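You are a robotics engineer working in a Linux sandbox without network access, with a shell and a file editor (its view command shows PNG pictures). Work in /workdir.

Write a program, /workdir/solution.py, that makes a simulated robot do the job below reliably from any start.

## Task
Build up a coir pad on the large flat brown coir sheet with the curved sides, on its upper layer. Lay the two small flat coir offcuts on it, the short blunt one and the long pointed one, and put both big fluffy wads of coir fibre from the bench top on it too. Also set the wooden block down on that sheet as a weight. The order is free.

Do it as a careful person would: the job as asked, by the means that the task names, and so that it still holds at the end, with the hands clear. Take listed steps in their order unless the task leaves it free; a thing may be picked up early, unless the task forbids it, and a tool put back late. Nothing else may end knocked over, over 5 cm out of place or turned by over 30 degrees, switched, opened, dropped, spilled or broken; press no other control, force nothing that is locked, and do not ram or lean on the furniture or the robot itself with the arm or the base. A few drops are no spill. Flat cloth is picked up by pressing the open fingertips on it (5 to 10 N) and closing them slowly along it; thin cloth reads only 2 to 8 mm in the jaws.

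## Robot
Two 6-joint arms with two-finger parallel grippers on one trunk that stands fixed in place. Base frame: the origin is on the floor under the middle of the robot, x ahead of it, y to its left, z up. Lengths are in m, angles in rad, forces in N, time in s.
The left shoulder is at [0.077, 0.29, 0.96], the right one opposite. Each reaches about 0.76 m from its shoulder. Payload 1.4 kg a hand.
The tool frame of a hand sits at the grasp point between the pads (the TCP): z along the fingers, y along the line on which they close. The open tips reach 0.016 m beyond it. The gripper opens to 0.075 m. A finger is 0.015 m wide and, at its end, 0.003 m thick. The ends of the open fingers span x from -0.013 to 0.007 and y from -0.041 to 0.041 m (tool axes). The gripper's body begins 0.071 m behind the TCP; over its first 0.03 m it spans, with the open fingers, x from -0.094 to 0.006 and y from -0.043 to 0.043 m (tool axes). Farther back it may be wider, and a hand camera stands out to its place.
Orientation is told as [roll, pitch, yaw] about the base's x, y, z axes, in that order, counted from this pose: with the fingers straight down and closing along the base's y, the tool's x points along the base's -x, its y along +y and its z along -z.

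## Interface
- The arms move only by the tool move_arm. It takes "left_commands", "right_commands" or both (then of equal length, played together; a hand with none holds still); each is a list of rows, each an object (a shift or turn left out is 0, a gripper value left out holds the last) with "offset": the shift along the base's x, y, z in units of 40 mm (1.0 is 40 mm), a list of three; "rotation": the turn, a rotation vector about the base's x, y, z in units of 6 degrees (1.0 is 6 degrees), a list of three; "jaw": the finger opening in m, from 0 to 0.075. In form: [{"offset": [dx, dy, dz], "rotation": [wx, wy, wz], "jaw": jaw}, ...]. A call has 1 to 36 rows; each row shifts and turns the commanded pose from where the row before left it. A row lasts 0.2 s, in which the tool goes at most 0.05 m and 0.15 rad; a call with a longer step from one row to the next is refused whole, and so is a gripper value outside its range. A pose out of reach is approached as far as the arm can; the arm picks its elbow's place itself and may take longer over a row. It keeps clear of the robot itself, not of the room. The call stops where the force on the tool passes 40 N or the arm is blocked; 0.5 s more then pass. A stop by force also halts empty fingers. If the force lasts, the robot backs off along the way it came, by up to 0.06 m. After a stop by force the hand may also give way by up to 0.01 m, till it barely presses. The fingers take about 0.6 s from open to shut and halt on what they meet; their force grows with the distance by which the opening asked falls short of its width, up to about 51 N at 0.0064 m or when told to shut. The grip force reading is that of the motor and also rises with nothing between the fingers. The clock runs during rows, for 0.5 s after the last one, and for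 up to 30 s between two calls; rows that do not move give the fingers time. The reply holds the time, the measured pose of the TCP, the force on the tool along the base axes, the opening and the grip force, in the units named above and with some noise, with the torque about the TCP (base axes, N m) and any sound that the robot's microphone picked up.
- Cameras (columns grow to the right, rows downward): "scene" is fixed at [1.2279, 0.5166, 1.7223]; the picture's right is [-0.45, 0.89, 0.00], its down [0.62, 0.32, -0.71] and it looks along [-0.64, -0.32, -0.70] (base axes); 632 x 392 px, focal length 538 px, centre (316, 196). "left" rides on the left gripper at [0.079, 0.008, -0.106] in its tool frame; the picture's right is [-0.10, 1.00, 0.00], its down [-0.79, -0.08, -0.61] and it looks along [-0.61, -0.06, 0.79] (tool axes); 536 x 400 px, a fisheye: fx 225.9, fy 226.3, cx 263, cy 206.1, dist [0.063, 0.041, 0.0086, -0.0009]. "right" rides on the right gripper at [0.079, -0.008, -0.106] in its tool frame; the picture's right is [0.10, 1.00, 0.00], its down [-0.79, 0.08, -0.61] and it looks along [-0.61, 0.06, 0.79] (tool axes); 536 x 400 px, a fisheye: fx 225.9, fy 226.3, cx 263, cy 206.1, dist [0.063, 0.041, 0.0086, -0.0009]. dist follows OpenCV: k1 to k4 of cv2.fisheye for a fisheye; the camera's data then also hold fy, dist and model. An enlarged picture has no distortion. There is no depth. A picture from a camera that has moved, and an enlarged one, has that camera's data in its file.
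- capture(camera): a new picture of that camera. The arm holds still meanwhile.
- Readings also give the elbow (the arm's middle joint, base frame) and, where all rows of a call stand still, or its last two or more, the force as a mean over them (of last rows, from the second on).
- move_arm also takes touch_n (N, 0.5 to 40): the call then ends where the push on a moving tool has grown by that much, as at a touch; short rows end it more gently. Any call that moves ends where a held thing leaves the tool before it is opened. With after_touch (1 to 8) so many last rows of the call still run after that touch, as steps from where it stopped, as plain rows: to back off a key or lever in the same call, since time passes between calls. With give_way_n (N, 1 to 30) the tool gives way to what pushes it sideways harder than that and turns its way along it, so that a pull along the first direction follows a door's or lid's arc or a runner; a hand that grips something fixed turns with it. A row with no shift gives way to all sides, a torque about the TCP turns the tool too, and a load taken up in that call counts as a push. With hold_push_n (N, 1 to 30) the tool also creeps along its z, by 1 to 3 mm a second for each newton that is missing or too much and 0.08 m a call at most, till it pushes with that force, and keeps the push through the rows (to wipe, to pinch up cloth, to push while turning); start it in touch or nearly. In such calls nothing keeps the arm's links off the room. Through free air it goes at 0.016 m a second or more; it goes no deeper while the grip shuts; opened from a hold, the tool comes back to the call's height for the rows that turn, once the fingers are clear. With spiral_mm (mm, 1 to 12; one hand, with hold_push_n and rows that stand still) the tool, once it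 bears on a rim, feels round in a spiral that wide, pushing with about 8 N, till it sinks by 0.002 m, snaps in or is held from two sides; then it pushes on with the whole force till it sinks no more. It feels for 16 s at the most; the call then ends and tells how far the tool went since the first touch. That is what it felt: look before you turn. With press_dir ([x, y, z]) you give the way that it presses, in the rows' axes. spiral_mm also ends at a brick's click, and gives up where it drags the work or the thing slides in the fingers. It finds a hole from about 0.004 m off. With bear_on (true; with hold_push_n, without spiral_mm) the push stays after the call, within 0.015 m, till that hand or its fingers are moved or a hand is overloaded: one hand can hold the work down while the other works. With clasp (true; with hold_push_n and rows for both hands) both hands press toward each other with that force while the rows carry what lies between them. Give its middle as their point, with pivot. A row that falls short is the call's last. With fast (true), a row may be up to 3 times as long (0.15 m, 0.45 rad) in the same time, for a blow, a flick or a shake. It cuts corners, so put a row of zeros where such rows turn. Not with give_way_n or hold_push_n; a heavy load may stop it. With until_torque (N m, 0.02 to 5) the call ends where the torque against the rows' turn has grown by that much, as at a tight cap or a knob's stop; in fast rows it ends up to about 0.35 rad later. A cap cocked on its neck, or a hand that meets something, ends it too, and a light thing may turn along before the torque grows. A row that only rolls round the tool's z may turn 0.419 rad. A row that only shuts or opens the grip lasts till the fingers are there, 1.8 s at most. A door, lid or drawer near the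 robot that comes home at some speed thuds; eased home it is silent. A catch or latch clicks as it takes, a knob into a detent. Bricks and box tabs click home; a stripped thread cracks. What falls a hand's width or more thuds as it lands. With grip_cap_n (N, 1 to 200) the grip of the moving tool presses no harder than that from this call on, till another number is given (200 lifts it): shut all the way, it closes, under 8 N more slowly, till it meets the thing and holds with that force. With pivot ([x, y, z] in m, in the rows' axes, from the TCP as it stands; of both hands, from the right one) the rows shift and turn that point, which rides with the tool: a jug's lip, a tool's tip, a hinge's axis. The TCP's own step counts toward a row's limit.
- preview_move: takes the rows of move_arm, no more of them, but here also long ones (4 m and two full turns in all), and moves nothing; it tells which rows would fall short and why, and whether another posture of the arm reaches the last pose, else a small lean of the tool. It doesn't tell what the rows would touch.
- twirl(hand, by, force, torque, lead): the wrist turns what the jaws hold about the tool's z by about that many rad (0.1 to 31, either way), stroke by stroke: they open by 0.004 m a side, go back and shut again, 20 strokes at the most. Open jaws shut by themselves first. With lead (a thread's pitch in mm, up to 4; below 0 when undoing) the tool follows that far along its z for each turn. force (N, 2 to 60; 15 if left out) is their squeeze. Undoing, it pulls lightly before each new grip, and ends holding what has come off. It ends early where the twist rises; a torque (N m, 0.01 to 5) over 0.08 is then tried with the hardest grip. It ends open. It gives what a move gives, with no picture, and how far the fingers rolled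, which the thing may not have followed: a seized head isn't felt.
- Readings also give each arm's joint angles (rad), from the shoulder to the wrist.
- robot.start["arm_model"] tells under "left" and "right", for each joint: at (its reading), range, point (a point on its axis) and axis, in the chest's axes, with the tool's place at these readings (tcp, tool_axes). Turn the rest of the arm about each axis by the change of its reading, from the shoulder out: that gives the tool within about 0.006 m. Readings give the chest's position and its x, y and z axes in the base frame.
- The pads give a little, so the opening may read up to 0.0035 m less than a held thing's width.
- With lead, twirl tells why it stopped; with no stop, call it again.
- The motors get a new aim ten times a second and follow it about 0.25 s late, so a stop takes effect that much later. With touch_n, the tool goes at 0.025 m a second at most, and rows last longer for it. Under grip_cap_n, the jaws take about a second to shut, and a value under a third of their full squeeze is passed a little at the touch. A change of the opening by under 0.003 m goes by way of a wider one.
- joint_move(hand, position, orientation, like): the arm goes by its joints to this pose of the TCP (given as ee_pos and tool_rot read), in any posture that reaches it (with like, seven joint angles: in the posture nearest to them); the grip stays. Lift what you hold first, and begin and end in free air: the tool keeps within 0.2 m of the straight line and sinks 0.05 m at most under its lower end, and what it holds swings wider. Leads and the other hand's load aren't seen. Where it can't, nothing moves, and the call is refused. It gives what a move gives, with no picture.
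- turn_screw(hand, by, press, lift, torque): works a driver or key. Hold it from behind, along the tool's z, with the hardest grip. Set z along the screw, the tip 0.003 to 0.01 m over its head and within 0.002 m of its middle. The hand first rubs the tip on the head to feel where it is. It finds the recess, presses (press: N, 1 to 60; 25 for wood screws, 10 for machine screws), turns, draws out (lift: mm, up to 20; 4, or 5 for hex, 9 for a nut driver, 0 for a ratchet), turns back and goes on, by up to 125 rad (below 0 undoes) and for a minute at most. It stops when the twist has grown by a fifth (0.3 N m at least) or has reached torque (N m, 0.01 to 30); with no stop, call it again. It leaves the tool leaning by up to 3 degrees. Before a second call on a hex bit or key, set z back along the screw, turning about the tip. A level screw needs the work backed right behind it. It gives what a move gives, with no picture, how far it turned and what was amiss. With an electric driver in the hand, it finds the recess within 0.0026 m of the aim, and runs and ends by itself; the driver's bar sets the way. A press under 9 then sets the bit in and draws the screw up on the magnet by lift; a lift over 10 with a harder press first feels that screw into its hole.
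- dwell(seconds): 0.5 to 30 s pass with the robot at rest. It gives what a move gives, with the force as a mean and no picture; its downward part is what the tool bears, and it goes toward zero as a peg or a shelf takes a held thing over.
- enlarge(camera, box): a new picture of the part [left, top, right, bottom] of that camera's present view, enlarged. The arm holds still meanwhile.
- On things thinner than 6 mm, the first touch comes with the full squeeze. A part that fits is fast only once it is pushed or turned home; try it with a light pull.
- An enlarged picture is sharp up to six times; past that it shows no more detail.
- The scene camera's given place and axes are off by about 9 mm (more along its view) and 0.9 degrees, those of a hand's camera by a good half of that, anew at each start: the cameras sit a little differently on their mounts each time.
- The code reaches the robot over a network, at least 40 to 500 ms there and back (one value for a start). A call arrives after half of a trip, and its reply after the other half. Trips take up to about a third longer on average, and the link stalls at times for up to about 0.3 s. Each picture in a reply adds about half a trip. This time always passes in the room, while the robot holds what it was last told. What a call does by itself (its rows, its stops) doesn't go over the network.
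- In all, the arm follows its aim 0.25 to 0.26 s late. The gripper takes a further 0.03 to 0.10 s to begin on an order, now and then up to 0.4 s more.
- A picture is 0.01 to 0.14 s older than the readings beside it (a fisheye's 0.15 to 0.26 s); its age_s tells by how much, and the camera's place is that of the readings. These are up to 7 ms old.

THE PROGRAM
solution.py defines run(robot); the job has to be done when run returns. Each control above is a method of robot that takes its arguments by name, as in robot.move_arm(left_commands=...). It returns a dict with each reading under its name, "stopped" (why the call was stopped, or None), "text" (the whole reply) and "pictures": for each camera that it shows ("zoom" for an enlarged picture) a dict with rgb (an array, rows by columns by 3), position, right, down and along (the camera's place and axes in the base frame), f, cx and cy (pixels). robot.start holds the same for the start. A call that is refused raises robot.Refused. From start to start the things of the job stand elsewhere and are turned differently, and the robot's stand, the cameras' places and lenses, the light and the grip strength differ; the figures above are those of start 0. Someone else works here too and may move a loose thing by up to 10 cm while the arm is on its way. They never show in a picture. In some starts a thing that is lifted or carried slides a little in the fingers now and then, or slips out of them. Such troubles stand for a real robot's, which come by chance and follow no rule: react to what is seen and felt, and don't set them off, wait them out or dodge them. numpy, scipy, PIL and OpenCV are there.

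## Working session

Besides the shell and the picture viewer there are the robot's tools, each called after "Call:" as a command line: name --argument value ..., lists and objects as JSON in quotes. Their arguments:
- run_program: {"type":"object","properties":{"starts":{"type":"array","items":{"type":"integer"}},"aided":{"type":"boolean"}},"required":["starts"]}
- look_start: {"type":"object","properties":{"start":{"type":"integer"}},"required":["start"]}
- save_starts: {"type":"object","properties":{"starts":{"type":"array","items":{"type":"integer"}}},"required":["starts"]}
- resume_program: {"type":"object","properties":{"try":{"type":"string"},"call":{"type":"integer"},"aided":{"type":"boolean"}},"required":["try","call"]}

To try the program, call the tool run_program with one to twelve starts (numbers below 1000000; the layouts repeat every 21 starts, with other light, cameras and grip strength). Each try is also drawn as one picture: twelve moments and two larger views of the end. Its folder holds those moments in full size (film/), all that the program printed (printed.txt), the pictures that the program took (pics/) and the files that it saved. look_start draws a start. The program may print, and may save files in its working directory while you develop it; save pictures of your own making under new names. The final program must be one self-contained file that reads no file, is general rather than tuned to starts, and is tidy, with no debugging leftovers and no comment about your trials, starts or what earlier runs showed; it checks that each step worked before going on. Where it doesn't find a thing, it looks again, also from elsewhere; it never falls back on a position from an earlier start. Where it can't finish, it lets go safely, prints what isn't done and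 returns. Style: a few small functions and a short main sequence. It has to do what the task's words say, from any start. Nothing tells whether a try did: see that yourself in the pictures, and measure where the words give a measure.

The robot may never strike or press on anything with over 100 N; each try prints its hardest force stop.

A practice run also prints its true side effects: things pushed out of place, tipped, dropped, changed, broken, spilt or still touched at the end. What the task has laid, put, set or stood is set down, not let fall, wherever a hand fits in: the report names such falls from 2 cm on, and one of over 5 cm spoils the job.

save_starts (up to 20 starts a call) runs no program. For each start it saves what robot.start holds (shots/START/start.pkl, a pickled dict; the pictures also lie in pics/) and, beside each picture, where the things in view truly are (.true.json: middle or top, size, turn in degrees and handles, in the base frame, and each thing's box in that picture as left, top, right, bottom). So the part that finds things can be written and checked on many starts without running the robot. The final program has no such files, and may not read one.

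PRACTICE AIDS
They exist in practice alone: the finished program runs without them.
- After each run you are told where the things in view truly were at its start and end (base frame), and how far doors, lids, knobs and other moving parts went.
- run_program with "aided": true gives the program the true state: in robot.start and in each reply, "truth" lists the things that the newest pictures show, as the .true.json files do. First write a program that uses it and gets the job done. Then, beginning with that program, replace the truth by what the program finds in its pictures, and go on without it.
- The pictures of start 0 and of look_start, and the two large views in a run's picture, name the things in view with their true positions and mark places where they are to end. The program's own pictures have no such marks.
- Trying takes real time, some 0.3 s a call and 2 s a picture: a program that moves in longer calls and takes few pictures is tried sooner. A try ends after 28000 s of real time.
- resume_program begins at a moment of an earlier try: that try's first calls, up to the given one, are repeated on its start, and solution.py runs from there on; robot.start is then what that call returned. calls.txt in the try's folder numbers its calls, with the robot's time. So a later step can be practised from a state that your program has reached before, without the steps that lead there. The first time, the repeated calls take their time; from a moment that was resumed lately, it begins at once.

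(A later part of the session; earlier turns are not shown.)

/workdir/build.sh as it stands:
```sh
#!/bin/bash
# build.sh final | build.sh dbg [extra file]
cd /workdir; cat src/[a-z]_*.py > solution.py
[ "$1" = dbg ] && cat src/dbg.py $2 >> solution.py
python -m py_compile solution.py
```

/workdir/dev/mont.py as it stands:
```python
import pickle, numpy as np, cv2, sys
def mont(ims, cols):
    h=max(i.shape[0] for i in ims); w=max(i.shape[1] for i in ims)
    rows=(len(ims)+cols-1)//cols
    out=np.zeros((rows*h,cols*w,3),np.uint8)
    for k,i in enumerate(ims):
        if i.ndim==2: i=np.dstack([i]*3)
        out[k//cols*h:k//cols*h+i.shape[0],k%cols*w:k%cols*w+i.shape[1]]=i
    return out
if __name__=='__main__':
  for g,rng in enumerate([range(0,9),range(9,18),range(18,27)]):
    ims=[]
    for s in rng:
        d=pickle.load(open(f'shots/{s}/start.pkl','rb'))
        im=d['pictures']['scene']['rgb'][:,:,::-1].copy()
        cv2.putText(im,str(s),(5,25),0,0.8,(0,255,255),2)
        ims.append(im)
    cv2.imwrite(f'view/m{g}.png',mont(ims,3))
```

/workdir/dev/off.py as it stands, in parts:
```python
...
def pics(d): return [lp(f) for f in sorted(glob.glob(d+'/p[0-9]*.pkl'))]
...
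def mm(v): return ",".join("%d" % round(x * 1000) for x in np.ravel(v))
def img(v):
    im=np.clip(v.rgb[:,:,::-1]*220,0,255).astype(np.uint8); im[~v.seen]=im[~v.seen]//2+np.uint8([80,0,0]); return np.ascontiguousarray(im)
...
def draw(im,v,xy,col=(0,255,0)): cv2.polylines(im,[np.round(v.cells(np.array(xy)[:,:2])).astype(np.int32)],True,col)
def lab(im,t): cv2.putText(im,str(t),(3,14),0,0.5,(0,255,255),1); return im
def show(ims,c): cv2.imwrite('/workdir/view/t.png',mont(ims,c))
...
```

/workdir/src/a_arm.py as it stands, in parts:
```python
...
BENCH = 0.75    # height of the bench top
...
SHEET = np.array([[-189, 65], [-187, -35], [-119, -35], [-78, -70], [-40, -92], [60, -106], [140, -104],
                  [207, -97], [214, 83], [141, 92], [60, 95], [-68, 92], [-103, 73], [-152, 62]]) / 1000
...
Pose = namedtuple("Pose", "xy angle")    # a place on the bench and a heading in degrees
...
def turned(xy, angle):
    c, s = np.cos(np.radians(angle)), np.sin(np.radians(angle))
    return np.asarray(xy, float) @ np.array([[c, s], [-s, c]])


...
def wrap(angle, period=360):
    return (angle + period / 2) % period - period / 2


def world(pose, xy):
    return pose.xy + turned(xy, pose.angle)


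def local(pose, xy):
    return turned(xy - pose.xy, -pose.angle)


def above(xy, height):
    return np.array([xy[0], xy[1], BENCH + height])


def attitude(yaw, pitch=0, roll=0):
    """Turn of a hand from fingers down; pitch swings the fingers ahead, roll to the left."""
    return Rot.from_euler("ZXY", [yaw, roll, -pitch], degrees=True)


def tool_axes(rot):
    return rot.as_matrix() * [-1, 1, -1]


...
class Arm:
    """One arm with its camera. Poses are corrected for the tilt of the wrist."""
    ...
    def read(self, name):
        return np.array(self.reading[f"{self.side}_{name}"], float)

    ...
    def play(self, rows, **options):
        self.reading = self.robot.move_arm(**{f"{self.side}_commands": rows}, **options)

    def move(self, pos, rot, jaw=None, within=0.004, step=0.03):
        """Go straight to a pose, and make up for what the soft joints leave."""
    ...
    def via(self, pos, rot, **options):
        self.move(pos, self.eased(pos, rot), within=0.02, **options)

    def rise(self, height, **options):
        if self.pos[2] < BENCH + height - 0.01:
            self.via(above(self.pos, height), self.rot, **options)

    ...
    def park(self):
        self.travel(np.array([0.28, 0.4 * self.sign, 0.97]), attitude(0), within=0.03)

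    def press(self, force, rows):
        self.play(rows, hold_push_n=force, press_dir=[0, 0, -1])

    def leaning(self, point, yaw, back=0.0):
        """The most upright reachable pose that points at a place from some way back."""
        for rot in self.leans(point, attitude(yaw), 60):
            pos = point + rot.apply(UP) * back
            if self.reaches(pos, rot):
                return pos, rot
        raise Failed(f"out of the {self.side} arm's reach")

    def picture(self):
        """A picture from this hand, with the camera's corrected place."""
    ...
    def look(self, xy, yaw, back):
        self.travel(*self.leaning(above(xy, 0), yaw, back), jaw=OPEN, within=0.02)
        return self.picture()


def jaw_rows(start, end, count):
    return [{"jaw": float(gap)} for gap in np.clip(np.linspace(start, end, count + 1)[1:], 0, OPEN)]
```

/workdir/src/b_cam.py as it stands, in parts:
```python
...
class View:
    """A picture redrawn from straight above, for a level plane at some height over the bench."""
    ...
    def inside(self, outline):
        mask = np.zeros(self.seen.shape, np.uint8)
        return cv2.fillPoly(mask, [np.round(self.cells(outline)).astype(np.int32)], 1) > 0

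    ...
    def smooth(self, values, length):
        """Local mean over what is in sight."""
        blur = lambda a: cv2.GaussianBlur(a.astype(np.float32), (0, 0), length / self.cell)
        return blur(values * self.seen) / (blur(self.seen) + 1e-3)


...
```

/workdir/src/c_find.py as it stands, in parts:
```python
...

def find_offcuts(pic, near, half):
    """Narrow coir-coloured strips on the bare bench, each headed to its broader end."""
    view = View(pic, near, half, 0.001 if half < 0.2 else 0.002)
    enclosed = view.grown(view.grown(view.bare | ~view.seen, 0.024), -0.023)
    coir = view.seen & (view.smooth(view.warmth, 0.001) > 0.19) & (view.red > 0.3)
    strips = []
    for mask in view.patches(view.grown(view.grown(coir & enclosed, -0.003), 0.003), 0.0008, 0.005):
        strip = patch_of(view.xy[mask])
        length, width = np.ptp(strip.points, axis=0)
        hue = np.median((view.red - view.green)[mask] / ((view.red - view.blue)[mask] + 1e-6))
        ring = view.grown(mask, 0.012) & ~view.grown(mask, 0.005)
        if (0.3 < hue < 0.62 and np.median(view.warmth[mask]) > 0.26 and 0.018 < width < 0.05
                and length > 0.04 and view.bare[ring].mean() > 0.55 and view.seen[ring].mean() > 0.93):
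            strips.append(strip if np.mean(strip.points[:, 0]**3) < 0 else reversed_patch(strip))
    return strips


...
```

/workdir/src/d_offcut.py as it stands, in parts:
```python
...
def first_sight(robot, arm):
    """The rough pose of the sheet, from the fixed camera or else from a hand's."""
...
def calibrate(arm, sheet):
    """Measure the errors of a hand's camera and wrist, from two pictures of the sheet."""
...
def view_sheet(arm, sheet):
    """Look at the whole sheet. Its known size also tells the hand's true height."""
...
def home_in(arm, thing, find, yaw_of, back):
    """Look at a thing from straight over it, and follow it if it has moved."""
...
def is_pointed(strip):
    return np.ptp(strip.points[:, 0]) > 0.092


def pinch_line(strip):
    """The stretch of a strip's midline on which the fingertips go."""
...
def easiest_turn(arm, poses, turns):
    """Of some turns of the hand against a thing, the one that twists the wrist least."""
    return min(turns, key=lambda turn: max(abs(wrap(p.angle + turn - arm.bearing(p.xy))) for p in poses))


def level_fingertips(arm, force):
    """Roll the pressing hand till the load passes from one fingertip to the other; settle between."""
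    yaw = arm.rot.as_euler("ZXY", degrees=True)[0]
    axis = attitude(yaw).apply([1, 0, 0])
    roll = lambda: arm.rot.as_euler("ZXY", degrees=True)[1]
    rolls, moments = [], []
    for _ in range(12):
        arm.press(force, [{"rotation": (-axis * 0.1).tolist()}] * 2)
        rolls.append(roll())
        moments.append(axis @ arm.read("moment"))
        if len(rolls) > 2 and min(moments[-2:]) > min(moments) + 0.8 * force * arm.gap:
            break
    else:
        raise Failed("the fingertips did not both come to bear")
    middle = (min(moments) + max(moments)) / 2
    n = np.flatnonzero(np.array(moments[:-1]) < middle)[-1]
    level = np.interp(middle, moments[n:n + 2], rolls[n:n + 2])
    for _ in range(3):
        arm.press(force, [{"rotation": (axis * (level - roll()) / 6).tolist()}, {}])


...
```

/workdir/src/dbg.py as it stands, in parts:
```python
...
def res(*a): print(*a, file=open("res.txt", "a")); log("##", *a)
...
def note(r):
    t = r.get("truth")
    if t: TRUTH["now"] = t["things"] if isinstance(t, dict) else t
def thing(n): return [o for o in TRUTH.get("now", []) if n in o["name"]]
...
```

```bash
cd /workdir; ls runs | tr '\n' ' '; echo; ls runs/019_start0; cat runs/019_start*/res.txt; cat dev/pinch.py | head -80
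```

```text
003_start17 004_start0 005_start0 006_start0 006_start11 006_start2 007_start0 008_start0 009_start6 010_start18 011_start14 011_start2 012_start10 012_start11 012_start15 013_start31 013_start36 013_start52 014_start0 014_start11 014_start2 015_start0 015_start11 015_start2 016_start0 016_start11 016_start2 017_start0 017_start11 017_start2 018_start1 018_start19 018_start22 018_start26 018_start33 018_start4 018_start7 018_start9 019_start0 019_start19 019_start2 019_start9 c18_start1 c18_start19 c18_start22 c18_start26 c18_start33 c18_start4 c18_start7 c18_start9 
calls.txt
film
film.png
log.txt
p001.pkl
p002.pkl
p003.pkl
p004.pkl
p005.pkl
p006.pkl
p007.pkl
p008.pkl
p009.pkl
p010.pkl
p011.pkl
p012.pkl
p013.pkl
p014.pkl
p015.pkl
pics
printed.txt
res.txt
solution.py
cal -11,2,4 [-1.2 -3.5  2.8] -1 1,-5 0.8
pointed 90 [0.014] gap 0.0133 0.5 at 9,-3 18 [104.5  -0.4   2. ]
   up 0.0133 0.2 -68,16,-71 13,-4,-30
   down 31,37,22 23,-47,1
   end -5,-18,13 -38,48,1 37,-62,1 0.788 0.85
narrow 90 [0] gap 0.0 39.4 at -5,-1 15 [-73.6   0.3   1.5]
   up 0.0 39.6 -9,-14,-80 29,47,-80
   down -33,-242,-1 5,-181,-1
   end -27,-202,-1 -33,-242,-1 5,-181,-1 0.751 1.0
cal 0,2,-2 [ 0.6 -2.8 -1.9] 2 6,-1 1.2
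pointed 90 [0] gap 0.0 42.5 at 9,-4 17 [105.4  -0.6   1.6]
   up 0.0 42.1 -100,28,-77 40,-44,-77
   down -200,-119,-1 -60,-191,-1
   end -128,-151,-1 -200,-119,-1 -60,-191,-1 0.751 1.0
cal -5,-4,4 [-3.7 -2.  -0.3] 0 -1,-4 -0.9
pointed 90 [0] gap 0.0031 34.4 at 7,-1 14 [103.   -0.2   0.6]
   up 0.0031 34.5 -66,-8,-64 13,-13,-24
   down -69,-22,1 16,-68,1
   end -21,-39,7 -87,-5,1 38,-76,1 0.778 1.0
narrow 90 [0.008] gap 0.0066 1.4 at -1,-5 21 [-75.1   0.5   2.5]
   up 0.0066 0.1 4,-18,-72 21,51,-72
   down -33,-236,-1 -16,-167,-1
   end -40,-197,1 -33,-236,-1 -16,-167,-1 0.757 1.0
cal -1,-1,-1 [ 0.8 -1.5  0.8] -1 -1,0 -0.4
pointed 90 [0] gap 0.0 39.0 at 7,-4 16 [103.8  -0.8   1.9]
   up 0.0 38.3 -59,73,-79 15,-66,-79
   down -166,-77,-1 -92,-216,-1
   end -126,-144,-1 -166,-77,-1 -92,-216,-1 0.751 1.0
narrow 90 [0.008] gap 0.0084 0.4 at -5,1 15 [-74.7   0.4   1.1]
   up 0.0032 10.4 -2,-16,-26 9,-7,-26
   down -83,-14,1 -79,-2,1
   end -91,3,12 -99,-25,1 -66,7,1 0.782 0.92
def axis_of(o):
    q=np.array(o['own_corners'])[:,:2]; far=(q[2]+q[3])/2; d=far-np.array(o['centre'][:2])
    if 'narrow' in o['name']: d=far-(q[0]+q[1])/2
    return np.degrees(np.arctan2(d[1],d[0])), far, d/np.linalg.norm(d)
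def res(*x): print(*x,file=open('res.txt','a'))
h='right'
def pinch(a,name,gap0,push,n,turn=0,pitch=0,pics=False):
    o=a.thing(name)[0]; ang,far,u=axis_of(o)
    g=np.r_[far-u*(0.038 if 'narrow' in name else 0.052),0.75]
    yaw=(ang-90+turn+100)%180-100
    R=ori(yaw,pitch,2); ax=ori(yaw).apply([1,0,0]); P=dict(hold_push_n=push,press_dir=[0,0,-1])
    roll=lambda:a.rot(h).as_euler('ZXY',degrees=True)[1]
    g=g-[0.004,0,0]-R.apply([0,0,-0.016])*[1,1,0]
    a.to(h,g+[0,0,0.06],R,jaw=gap0,tol=1)
    a.to(h,g+[0,0,0.03],R)
    a.rows(h,[{}]*12,'press',**P)
    L=[]
    for i in range(10):
        a.rows(h,[{'rotation':list(-ax*0.6/6)}]*2,'level',**P)
        L.append([roll(),ax@a.last[h+'_moment']])
        if len(L)>2 and min(L[-1][1],L[-2][1])>np.median([l[1] for l in L[:-2]])+0.7*push*gap0: break
    L=np.array(L); lo=np.median(L[:-2,1]); mid=(lo+L[-1,1])/2
    k=np.flatnonzero(L[:,1]<=mid)[-1]; level=np.interp(mid,L[k:k+2,1],L[k:k+2,0])
    for j in range(3): a.rows(h,[{'rotation':list(ax*(level-roll())/6)},{}],'lev',**P)
    if pics:
        for part in np.array_split(np.linspace(gap0,0,n+1)[1:],4):
            a.r.enlarge(camera=h,box=[170,120,370,240]); a.rows(h,[{'jaw':float(j)} for j in part],'close',**P)
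    else: a.rows(h,[{'jaw':float(j)} for j in np.linspace(gap0,0,n+1)[1:]],'close',**P)
    st=a.last['stopped']; g1=a.last[h+'_finger_gap']; r1=roll()
    if st: a.rows(h,[{'jaw':float(j)} for j in np.linspace(g1,0,6)[1:]],'close',**P)
    a.rows(h,[{'jaw':0}]*2,'shut')
    gap=a.last[h+'_finger_gap']
    a.to(h,g+[0,0,0.04],R,tol=1)
    o2=a.thing(name)[0]
    res(name[:4],gap0,push,n,turn,pitch,'level %.1f %.1f'%(level,r1),'stop' if st else '',g1,gap,a.last[h+'_finger_gap'],mm(np.array(o2['centre'])-o['centre']),'OK' if gap>0.001 else '')
    if gap>0.001: a.to(h,g+[0,0,0.02],R)
    a.rows(h,[{'jaw':0.075}]*2); a.to(h,g+[0,0,0.06],R,tol=1)
    return gap>0.001
```

View /workdir/start0/pics/000_scene.png

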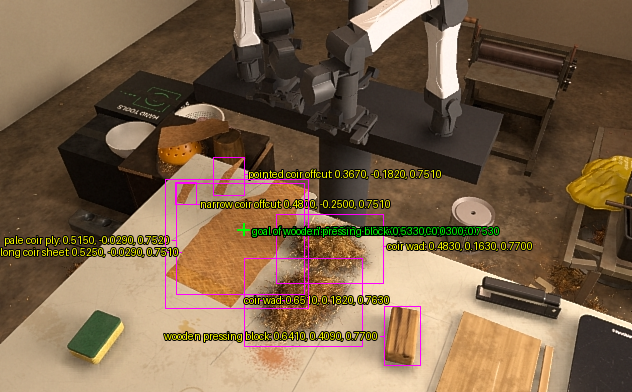

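```bash
cd /workdir; for s in 2 9; do echo == $s; grep -n -E "pinch|level" runs/019_start$s/log.txt | cut -d' ' -f2- | sed 's/press<//; s/level_fingertips/lev/' | cut -c1-150; done; grep -E "close|lev|press" runs/017_start0/log.txt | cut -c1-170 | head -40
```

```text
== 2
_play2<move<pinch 2 t 22.8 295,-183,811 [102.1   3.1   0.8] F [-0.9, 0.1, 1.5] M [-0.08, 0.03, 0.0] g 0.0639 0.1  
_play2<move<pinch 2 t 23.9 300,-179,780 [102.8   3.1  -0.1] F [1.5, 2.8, 0.1] M [-0.1, 0.03, -0.04] g 0.0639 0.1  
_play2<move<pinch 1 t 24.8 296,-181,778 [102.7   3.3   0. ] F [-0.1, 1.1, 1.4] M [-0.04, -0.01, -0.01] g 0.0639 0.0  
_play2<move<pinch 1 t 25.8 296,-181,777 [102.7   3.3   0. ] F [2.6, 1.3, -0.5] M [-0.04, 0.02, 0.02] g 0.0639 0.0  
_play2<move<pinch 1 t 26.7 295,-182,779 [102.8   3.6   0.2] F [2.4, 1.3, -1.8] M [-0.09, -0.05, -0.02] g 0.0639 0.1  
_play2<pinch 10 t 29.4 300,-179,766 [102.8   2.2  -0.2] F [-2.1, 0.8, 8.5] M [0.07, -0.28, 0.08] g 0.0638 0.0  
_play2<lev 2 t 30.6 302,-179,765 [103.    1.   -0.1] F [1.7, 1.4, 8.0] M [0.1, -0.28, 0.08] g 0.0638 0.1  
_play2<lev 2 t 31.7 301,-179,764 [103.1   0.1  -0.2] F [2.2, 0.8, 11.1] M [-0.08, 0.21, 0.09] g 0.0639 0.1  
_play2<lev 2 t 32.8 301,-179,765 [103.1  -0.9  -0.2] F [2.5, 0.7, 10.7] M [-0.07, 0.35, 0.04] g 0.0639 0.1  
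_play2<lev 2 t 33.9 301,-180,765 [103.   -0.4  -0. ] F [-3.5, -1.0, 10.0] M [-0.03, 0.17, -0.02] g 0.0639 0.0  
_play2<lev 2 t 35.1 302,-180,764 [103.    0.3   0.1] F [-2.7, 0.8, 9.5] M [-0.06, 0.04, -0.01] g 0.0639 0.0  
_play2<lev 2 t 36.2 302,-180,764 [103.    0.3   0.1] F [-2.2, 0.9, 10.4] M [-0.09, 0.06, -0.05] g 0.0639 0.1  
6 _picture2<pinch<run
_play2<pinch 16 t 41.9 305,-180,764 [103.   -0.2   0.6] F [-1.0, 0.4, 9.9] M [-0.02, -0.07, 0.01] g 0.0031 34.2  
7 _picture2<pinch<run
_play2<move<pinch 2 t 66.7 385,-252,812 [-75.    3.2  -0. ] F [-0.4, 1.1, 1.8] M [-0.04, 0.05, -0.04] g 0.0631 0.0  
_play2<move<pinch 2 t 67.8 381,-251,782 [-75.    3.1  -0. ] F [1.6, 0.0, 1.5] M [-0.05, 0.04, 0.01] g 0.0631 0.1  
_play2<pinch 10 t 70.6 381,-252,770 [-75.1   3.1   0.2] F [-2.2, 0.8, 8.5] M [-0.24, 0.23, -0.01] g 0.0631 0.5  
_play2<lev 2 t 71.7 381,-251,770 [-74.9   2.3   0.4] F [-3.2, 0.4, 9.4] M [-0.22, 0.18, 0.03] g 0.0631 0.2  
_play2<lev 2 t 72.8 382,-251,769 [-75.    1.    0.7] F [-3.4, 0.0, 10.5] M [-0.19, 0.24, 0.01] g 0.0631 0.1  
_play2<lev 2 t 74.0 382,-250,769 [-74.9   0.2   0.9] F [-4.8, -2.3, 8.0] M [-0.1, -0.2, -0.02] g 0.0631 0.1  
_play2<lev 2 t 75.1 383,-251,769 [-75.   -0.7   1.2] F [-5.1, -1.8, 8.9] M [-0.05, -0.32, -0.05] g 0.0627 0.1  
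_play2<lev 2 t 76.2 384,-250,769 [-75.    0.1   1.3] F [0.7, -2.2, 9.9] M [-0.11, -0.28, -0.09] g 0.0627 0.0  
_play2<lev 2 t 77.4 384,-250,769 [-75.    0.1   1.3] F [0.3, -1.2, 11.4] M [-0.13, -0.26, -0.06] g 0.0627 0.0  
_play2<lev 2 t 78.5 384,-250,769 [-74.9   0.5   1.2] F [1.4, -2.4, 10.5] M [-0.16, 0.09, 0.0] g 0.0629 0.0  
11 _picture2<pinch<run
_play2<pinch 16 t 86.2 381,-246,771 [-75.1   0.5   2.6] F [0.2, 0.2, 2.0] M [0.09, 0.04, 0.0] g 0.0066 0.8 stopped in row 16 (right hand): the held th
12 _picture2<pinch<run
== 9
_play2<move<pinch 2 t 23.9 347,-280,810 [103.3   2.9   0.1] F [-1.7, -1.7, 0.7] M [0.0, 0.06, -0.01] g 0.0641 0.0  
_play2<move<pinch 2 t 25.1 356,-278,781 [103.8   2.3  -0.1] F [1.7, -0.5, 0.7] M [0.0, -0.03, -0.03] g 0.0641 0.1  
_play2<move<pinch 1 t 26.0 352,-278,779 [103.7   2.9  -0. ] F [0.9, 0.4, 1.7] M [0.03, -0.02, -0.03] g 0.0641 0.1  
_play2<pinch 10 t 28.8 353,-279,768 [103.8   2.8   0.5] F [-2.1, 0.0, 8.0] M [0.1, -0.15, 0.08] g 0.0638 0.1  
_play2<lev 2 t 29.9 354,-280,767 [103.8   1.7   0.8] F [0.4, 0.5, 10.3] M [0.19, -0.32, 0.04] g 0.0638 0.1  
_play2<lev 2 t 31.1 355,-280,766 [103.8   0.5   1.3] F [-0.1, 0.0, 9.6] M [0.15, -0.24, 0.11] g 0.0638 0.1  
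_play2<lev 2 t 32.2 354,-281,766 [103.7  -0.9   1.2] F [2.3, 1.1, 10.8] M [0.01, 0.41, -0.08] g 0.0641 0.0  
_play2<lev 2 t 33.4 354,-281,766 [103.7  -1.7   1.4] F [1.5, -0.3, 11.1] M [0.07, 0.46, -0.02] g 0.0641 0.2  
_play2<lev 2 t 34.5 354,-281,766 [103.7  -0.6   1.4] F [-1.7, -0.4, 9.5] M [-0.07, 0.24, -0.03] g 0.0641 0.0  
_play2<lev 2 t 35.7 354,-281,766 [103.7  -0.3   1.4] F [-2.7, -0.2, 8.7] M [-0.04, 0.2, -0.02] g 0.0641 0.1  
_play2<lev 2 t 36.8 354,-281,766 [103.8  -0.3   1.4] F [-2.7, 0.0, 9.4] M [0.02, 0.22, 0.0] g 0.0641 0.0  
6 _picture2<pinch<run
_play2<pinch 16 t 43.2 358,-281,766 [103.8  -0.8   1.9] F [-1.8, -0.3, 10.5] M [0.11, -0.01, 0.03] g 0.0 39.0  
7 _picture2<pinch<run
_play2<move<pinch 2 t 67.9 435,-350,819 [-74.2   4.1  -0.4] F [1.0, 1.3, 1.3] M [0.01, 0.05, 0.02] g 0.0609 0.1  
_play2<move<pinch 2 t 69.0 433,-351,780 [-74.4   3.3  -0.1] F [-0.6, 0.4, 2.4] M [-0.01, 0.07, 0.04] g 0.0609 0.1  
_play2<pinch 10 t 71.8 433,-352,767 [-74.5   3.3  -0.1] F [-2.3, 1.1, 8.6] M [-0.11, 0.26, 0.01] g 0.0609 0.0  
_play2<lev 2 t 72.9 433,-351,766 [-74.5   2.4   0.3] F [-5.3, 0.6, 8.3] M [-0.08, 0.13, 0.0] g 0.0609 0.1  
_play2<lev 2 t 74.1 433,-351,766 [-74.9   1.4   0.7] F [-3.6, -0.8, 8.7] M [-0.01, 0.12, 0.03] g 0.0609 0.2  
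_play2<lev 2 t 75.2 434,-351,765 [-74.7   0.2   0.8] F [-3.8, -0.6, 9.7] M [-0.05, 0.16, 0.05] g 0.0609 0.5  
_play2<lev 2 t 76.3 434,-351,765 [-74.7  -0.6   1. ] F [-4.6, -0.7, 9.0] M [0.02, -0.19, -0.03] g 0.0609 0.1  
_play2<lev 2 t 77.5 434,-351,765 [-74.5  -1.2   1. ] F [-4.7, -0.3, 9.5] M [0.08, -0.34, 0.02] g 0.0609 0.0  
_play2<lev 2 t 78.6 435,-351,765 [-74.4  -1.1   1. ] F [-2.4, -0.8, 8.9] M [0.05, -0.24, -0.03] g 0.0609 0.1  
_play2<lev 2 t 79.8 435,-351,765 [-74.6  -0.8   0.9] F [0.2, -1.5, 10.0] M [0.01, -0.32, 0.0] g 0.0609 0.2  
_play2<lev 2 t 81.0 434,-351,765 [-74.4  -0.4   1. ] F [0.8, -1.2, 10.8] M [-0.03, -0.08, -0.04] g 0.0609 0.2  
11 _picture2<pinch<run
_play2<pinch 16 t 87.0 437,-350,765 [-74.7   0.4   1.1] F [-0.6, -1.2, 10.5] M [-0.06, -0.03, -0.01] g 0.0084 0.7  
12 _picture2<pinch<run
press t 8.9 [ 0.4757 -0.2509  0.768 ] e [  0.6  -0.1 -12. ] [-0.1 -0.2 -0.2] F [-5.4, -0.7, 8.7] M [-0.15, 0.15, 0.02] g 0.0598 0.5 
level t 9.9 [ 0.4758 -0.2508  0.7677] e [  0.7  -0.  -12.3] [ 0.3 -0.6 -0.1] F [-5.0, -1.0, 8.1] M [-0.08, 0.15, 0.04] g 0.0598 0.3 
level t 10.9 [ 0.4761 -0.2509  0.7672] e [  1.   -0.1 -12.8] [ 0.6 -0.6 -0.1] F [-3.0, 0.4, 8.7] M [-0.12, 0.15, 0.01] g 0.0598 0.3 
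level t 11.9 [ 0.4763 -0.2502  0.7667] e [  1.2   0.6 -13.3] [ 0.8 -0.7 -0.1] F [-4.6, -0.9, 8.0] M [-0.06, 0.16, 0.04] g 0.0598 0.6 
level t 12.9 [ 0.4767 -0.2502  0.7662] e [  1.6   0.6 -13.8] [ 1.  -0.6 -0.4] F [-6.9, -1.9, 8.8] M [0.0, 0.09, 0.06] g 0.0598 0.6 
level t 13.9 [ 0.4773 -0.2502  0.7658] e [  2.2   0.6 -14.2] [ 1.4 -0.4 -0.5] F [-3.7, -0.4, 8.5] M [-0.01, 0.1, 0.03] g 0.0598 0.4 
level t 14.9 [ 0.4777 -0.2502  0.7658] e [  2.6   0.6 -14.2] [ 1.6 -0.9 -0.6] F [-4.9, -0.6, 9.2] M [-0.04, -0.22, -0.02] g 0.0598 0.0 
level t 15.9 [ 0.479  -0.2497  0.7665] e [  3.9   1.1 -13.5] [ 1.8 -1.3 -0.5] F [-6.1, -0.7, 9.4] M [0.09, -0.32, 0.0] g 0.0598 0.0 
lev t 16.9 [ 0.4795 -0.2495  0.7663] e [  4.4   1.3 -13.7] [ 1.6 -0.6 -0.5] F [0.5, -1.2, 9.8] M [0.02, -0.42, -0.04] g 0.0598 0.0 
lev t 18.0 [ 0.4791 -0.2495  0.7658] e [  4.    1.3 -14.2] [ 1.5 -0.7 -0.5] F [-0.5, -0.6, 10.6] M [-0.02, -0.12, -0.06] g 0.0598 0.1 
lev t 19.0 [ 0.4791 -0.2495  0.7659] e [  4.    1.3 -14.1] [ 1.5 -0.7 -0.5] F [0.3, -0.7, 10.7] M [-0.08, -0.11, -0.02] g 0.0598 0.0 
close t 21.1 [ 0.4807 -0.2495  0.7658] e [  5.6   1.3 -14.2] [ 1.6 -1.1 -0.6] F [2.7, -0.6, 11.2] M [-0.16, 0.02, -0.07] g 0.0437 2.5 
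close t 24.0 [ 0.4812 -0.2483  0.7658] e [  6.1   2.5 -14.2] [ 1.7 -1.1 -0.5] F [-1.9, -1.3, 10.0] M [0.02, 0.02, 0.03] g 0.029 1.7 
close t 25.8 [ 0.482  -0.248   0.7658] e [  6.9   2.8 -14.2] [ 1.7 -1.2 -0.6] F [-2.6, -0.6, 9.6] M [-0.05, 0.01, -0.01] g 0.0143 1.8 
close t 32.2 [ 0.4843 -0.2475  0.7657] e [  9.2   3.3 -14.3] [ 1.9 -1.8 -0.8] F [-1.6, -0.3, 10.1] M [-0.02, -0.14, -0.01] g 0.0038 5.9 
press t 46.4 [ 0.3921 -0.1764  0.7681] e [  3.4   1.1 -11.9] [-0.  -0.4 -0.2] F [-3.2, -0.7, 9.0] M [-0.13, 0.24, -0.03] g 0.0745 0.5 
level t 47.4 [ 0.3923 -0.1762  0.7678] e [  3.6   1.3 -12.2] [ 0.3 -0.8  0.2] F [-3.6, -1.5, 9.3] M [-0.09, 0.2, 0.0] g 0.0745 0.2 
level t 48.4 [ 0.3927 -0.176   0.7673] e [  4.    1.5 -12.7] [ 0.5 -1.   0.2] F [-2.9, -1.9, 9.6] M [-0.18, 0.19, 0.0] g 0.0745 0.6 
level t 49.4 [ 0.393  -0.1759  0.7668] e [  4.3   1.6 -13.2] [ 0.6 -1.   0.3] F [-3.6, -1.2, 8.7] M [-0.13, 0.24, 0.0] g 0.0745 0.4 
level t 50.5 [ 0.3935 -0.1761  0.7664] e [  4.8   1.4 -13.6] [ 0.6 -0.8  0.3] F [-2.5, -0.3, 8.6] M [-0.15, 0.21, -0.01] g 0.0745 0.3 
level t 51.5 [ 0.3937 -0.1757  0.7659] e [  5.    1.8 -14.1] [ 0.6 -0.9  0.3] F [-2.5, -0.9, 9.1] M [-0.13, 0.18, 0.02] g 0.0745 0.1 
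level t 52.5 [ 0.395  -0.1751  0.7659] e [  6.3   2.4 -14.1] [ 0.8 -1.1  0.2] F [-4.4, -1.1, 8.7] M [-0.03, -0.25, -0.06] g 0.0745 0.0 
level t 53.5 [ 0.3973 -0.1739  0.7656] e [  8.6   3.6 -14.4] [ 1.3 -1.9  0.2] F [-5.2, -1.6, 9.0] M [0.02, -0.34, -0.07] g 0.0745 0.0 
lev t 54.5 [ 0.3978 -0.1737  0.7654] e [  9.1   3.8 -14.6] [ 1.4 -1.5  0.2] F [-0.7, -0.8, 9.5] M [-0.03, -0.44, -0.1] g 0.0745 0.0 
lev t 55.5 [ 0.3975 -0.1732  0.7653] e [  8.8   4.3 -14.7] [ 1.2 -1.2  0.3] F [0.5, 0.1, 10.0] M [-0.06, -0.25, -0.04] g 0.0745 0.1 
lev t 56.5 [ 0.3975 -0.1732  0.7654] e [  8.8   4.3 -14.6] [ 1.1 -0.9  0.3] F [0.3, -0.1, 9.3] M [-0.09, -0.19, -0.03] g 0.0745 0.1 
close t 58.3 [ 0.3969 -0.1726  0.7655] e [  8.2   4.9 -14.5] [ 1.6 -1.1  0.2] F [2.0, -0.3, 10.8] M [-0.17, 0.05, 0.01] g 0.0546 1.7 
close t 60.1 [ 0.398  -0.1717  0.7655] e [  9.3   5.8 -14.5] [ 2.  -1.4  0.2] F [3.4, -0.6, 11.5] M [-0.17, 0.13, -0.03] g 0.0406 1.0 
close t 62.9 [ 0.3978 -0.1712  0.7653] e [  9.1   6.3 -14.7] [ 2.  -1.3  0.3] F [-1.5, -1.2, 10.6] M [-0.07, -0.08, -0.02] g 0.0175 2.6 
close t 64.1 [ 0.3982 -0.17    0.7669] e [  9.5   7.5 -13.1] [ 2.3 -1.3  0.2] F [-0.5, -1.3, -0.8] M [0.08, -0.01, 0.08] g 0.0168 0.1 stopped in row 1 (right hand): the h
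close t 65.7 [ 0.3966 -0.1717  0.7642] e [  7.9   5.8 -15.8] [ 2.1 -0.8  0.2] F [-2.0, -1.2, 6.0] M [-0.1, -0.05, -0.03] g 0.0 39.9 
press t 78.0 [ 0.5634 -0.3235  0.7626] e [-313.3  259.3  -17.4] [  0.2   0.6 -37.2] F [-13.1, 1.8, 1.2] M [0.01, 0.08, 0.03] g 0.0749 0.1 
level t 79.0 [ 0.5704 -0.323   0.7613] e [-306.3  259.8  -18.7] [  1.3  -1.3 -37. ] F [-7.8, 0.9, 4.8] M [0.1, -0.19, 0.03] g 0.0749 0.0 
level t 80.0 [ 0.5702 -0.323   0.7613] e [-306.5  259.8  -18.7] [  2.1  -2.1 -36.9] F [4.0, -0.8, 8.2] M [0.16, -0.32, 0.02] g 0.0745 0.0 
level t 81.0 [ 0.5708 -0.3228  0.7614] e [-305.9  260.   -18.6] [  2.8  -2.6 -36.8] F [1.8, -2.6, 9.7] M [0.31, -0.34, 0.08] g 0.0745 0.0 
level t 82.0 [ 0.5712 -0.3228  0.7618] e [-305.5  260.   -18.2] [  2.5  -3.4 -36.9] F [1.3, -2.1, 11.5] M [0.32, -0.37, 0.05] g 0.0745 0.0 
level t 83.0 [ 0.5726 -0.3225  0.7622] e [-304.1  260.3  -17.8] [  2.8  -4.6 -36.7] F [3.3, -2.4, 10.1] M [0.38, -0.28, 0.12] g 0.0745 0.0 
level t 84.0 [ 0.5599 -0.321   0.7501] e [-316.8  261.8  -29.9] [  1.5  -2.  -36.5] F [2.6, -1.9, 8.9] M [0.36, -0.33, 0.06] g 0.0745 0.0 
level t 85.1 [ 0.5735 -0.3222  0.7633] e [-303.2  260.6  -16.7] [  2.   -6.4 -36.4] F [-4.8, -1.1, 13.7] M [0.42, -0.44, 0.1] g 0.0745 0.0 
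level t 86.1 [ 0.5799 -0.3228  0.7759] e [-296.8  260.    -4.1] [  2.8  -9.1 -36.1] F [-4.5, -1.9, 17.2] M [0.47, -0.51, 0.12] g 0.0745 0.1 
```

```bash
cd /workdir/dev; cat > t.py <<'E'
from off import *
ims=[]
for d in ['../runs/019_start9','../runs/019_start19']:
  for p in pics(d):
    if 'home_in' in p['who']:
        c=p['hand'][0][:2]
        v=View(p,c,0.14,0.001); im=img(v)
        f=find_offcuts(p,c,0.16)
        for s in f:
            l=pinch_line(s); draw(im,v,world(l,[[-0.032,0],[0.032,0]]))
            print(p['file'][-22:],mm(np.ptp(s.points,axis=0)))
        ims.append(lab(im,p['file'][-16:]))
show(ims[:12],4)
E
python t.py
```

```text
ns/019_start9/p005.pkl 154,34
ns/019_start9/p005.pkl 77,32
ns/019_start9/p010.pkl 75,30
s/019_start19/p005.pkl 116,31
s/019_start19/p005.pkl 77,31
s/019_start19/p014.pkl 76,25
```

View /workdir/view/t.png

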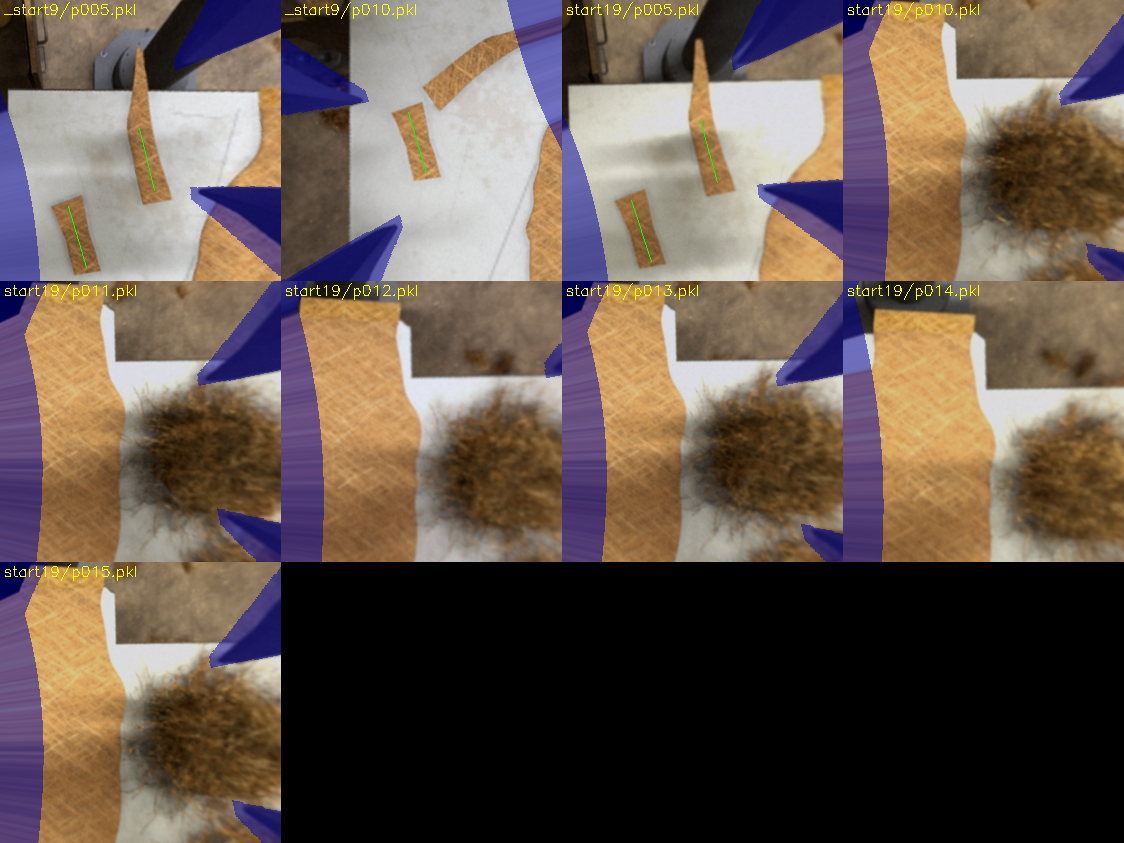

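```bash
cd /workdir; python - <<'E'
import re
s=open('src/c_find.py').read()
s=s.replace('def find_offcuts(pic, near, half):','def find_offcuts(pic, near, half, sheet):')
s=s.replace('''    coir = view.seen & (view.smooth(view.warmth, 0.001) > 0.19) & (view.red > 0.3)
''','''    coir = view.seen & (view.smooth(view.warmth, 0.001) > 0.19) & (view.red > 0.3)
    coir &= ~view.inside(world(sheet, SHEET))
''')
open('src/c_find.py','w').write(s)
E
cat > dev/x2.py <<'E'
CONF=[(0,0.004,0.064),(25,0,0.064),(25,0.004,0.064),(0,0,0.075),(12,0.003,0.075)]
def pinch2(arm,line,yaw,opening,pitch,off,name):
    rot=attitude(yaw,pitch,3)
    tip=tool_axes(rot)@[0.002,0,0.016]
    xy=line.xy+turned([-off,0],yaw)
    arm.move(above(xy,0.045)-tip,rot,jaw=opening,within=0.02)
    arm.move(above(xy,0.014)-tip,rot,within=0.002)
    arm.press(7,[{}]*10)
    level_fingertips(arm,7)
    arm.picture(); out=[]
    c0=np.array(thing(name)[0]['centre'])
    hand=Pose(line.xy,yaw)
    at=lambda:mm(local(hand,(arm.pos+tool_axes(arm.rot)@[0.002,0,0.016])[:2]))
    out.append('at '+at())
    rows=jaw_rows(opening,0,16)
    for i in range(4):
        arm.press(7,rows[4*i:4*i+4]); o=thing(name)[0]
        out.append('g%s h%s c%s%s'%(mm(arm.gap),mm(o['top_z']-BENCH),mm(turned(np.array(o['centre'])[:2]-c0[:2],-yaw)),'!' if arm.reading['stopped'] else ''))
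        if i in(1,3): arm.picture()
    arm.play([{'jaw':0}]*2); out.append('at '+at())
    arm.rise(0.06,step=0.015)
    res(name[:4],round(yaw),pitch,mm(off),mm(opening),'|',' | '.join(out),'|',arm.gap,'OK' if arm.gap>0.001 else 'miss')
    return arm.gap>0.001
def run(robot):
    note(robot.start)
    L,arm=Arm(robot,'left'),Arm(robot,'right')
    L.park()
    sheet=first_sight(robot,arm); calibrate(arm,sheet); sheet,_=view_sheet(arm,sheet)
    P=np.array(thing('ply')[0]['centre']); res('cal',mm(arm.mount),np.degrees(arm.sag).round(1),mm(arm.lift),mm(sheet.xy-P[:2]),round(sheet.angle,1))
    strips=find_offcuts(arm.look(sheet.xy+[-0.07,-0.19],90,0.22),sheet.xy+[0,-0.2],0.3,sheet)
    k=int(robot.start['left_ee_pos'][0]*1e4)
    for n,strip in enumerate(sorted(strips,key=is_pointed,reverse=True)):
        name='pointed' if is_pointed(strip) else 'narrow'
        place=Pose(world(sheet,[0.01,-0.05]),-15) if is_pointed(strip) else Pose(world(sheet,[-0.09,0.0]),wrap(pinch_line(strip).angle+25))
        for t in range(3):
            k+=1; pitch,off,op=CONF[k%len(CONF)]
            turn=easiest_turn(arm,[pinch_line(strip),place],(90,-90))
            strip=home_in(arm,strip,lambda pic,xy:find_offcuts(pic,xy,0.16,sheet),lambda s:wrap(s.angle+turn),0.1)
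            line=pinch_line(strip); turn=easiest_turn(arm,[line,place],(90,-90))
            if op>0.07 and name=='pointed': line=Pose(world(line,[-0.006,0]),line.angle)
            if pinch2(arm,line,wrap(line.angle+turn),min(op,np.ptp(strip.points[:,0])-0.014),pitch,off,name): break
        else: continue
        pos,rot=arm.leaning(above(place.xy,0.08),wrap(place.angle+turn))
        arm.rise(0.08); arm.via(pos,rot); arm.move(above(place.xy,0.034),rot,step=0.015)
        arm.play(jaw_rows(arm.gap,0.04,6)); arm.rise(0.09)
        o=thing(name)[0]; res('   end',mm(np.array(o['centre'])-P),o['top_z'],o['lies_open'],'ply',mm(np.array(thing('ply')[0]['centre'])-P))
E
./build.sh dbg dev/x2.py
```

```text
(no output)
```

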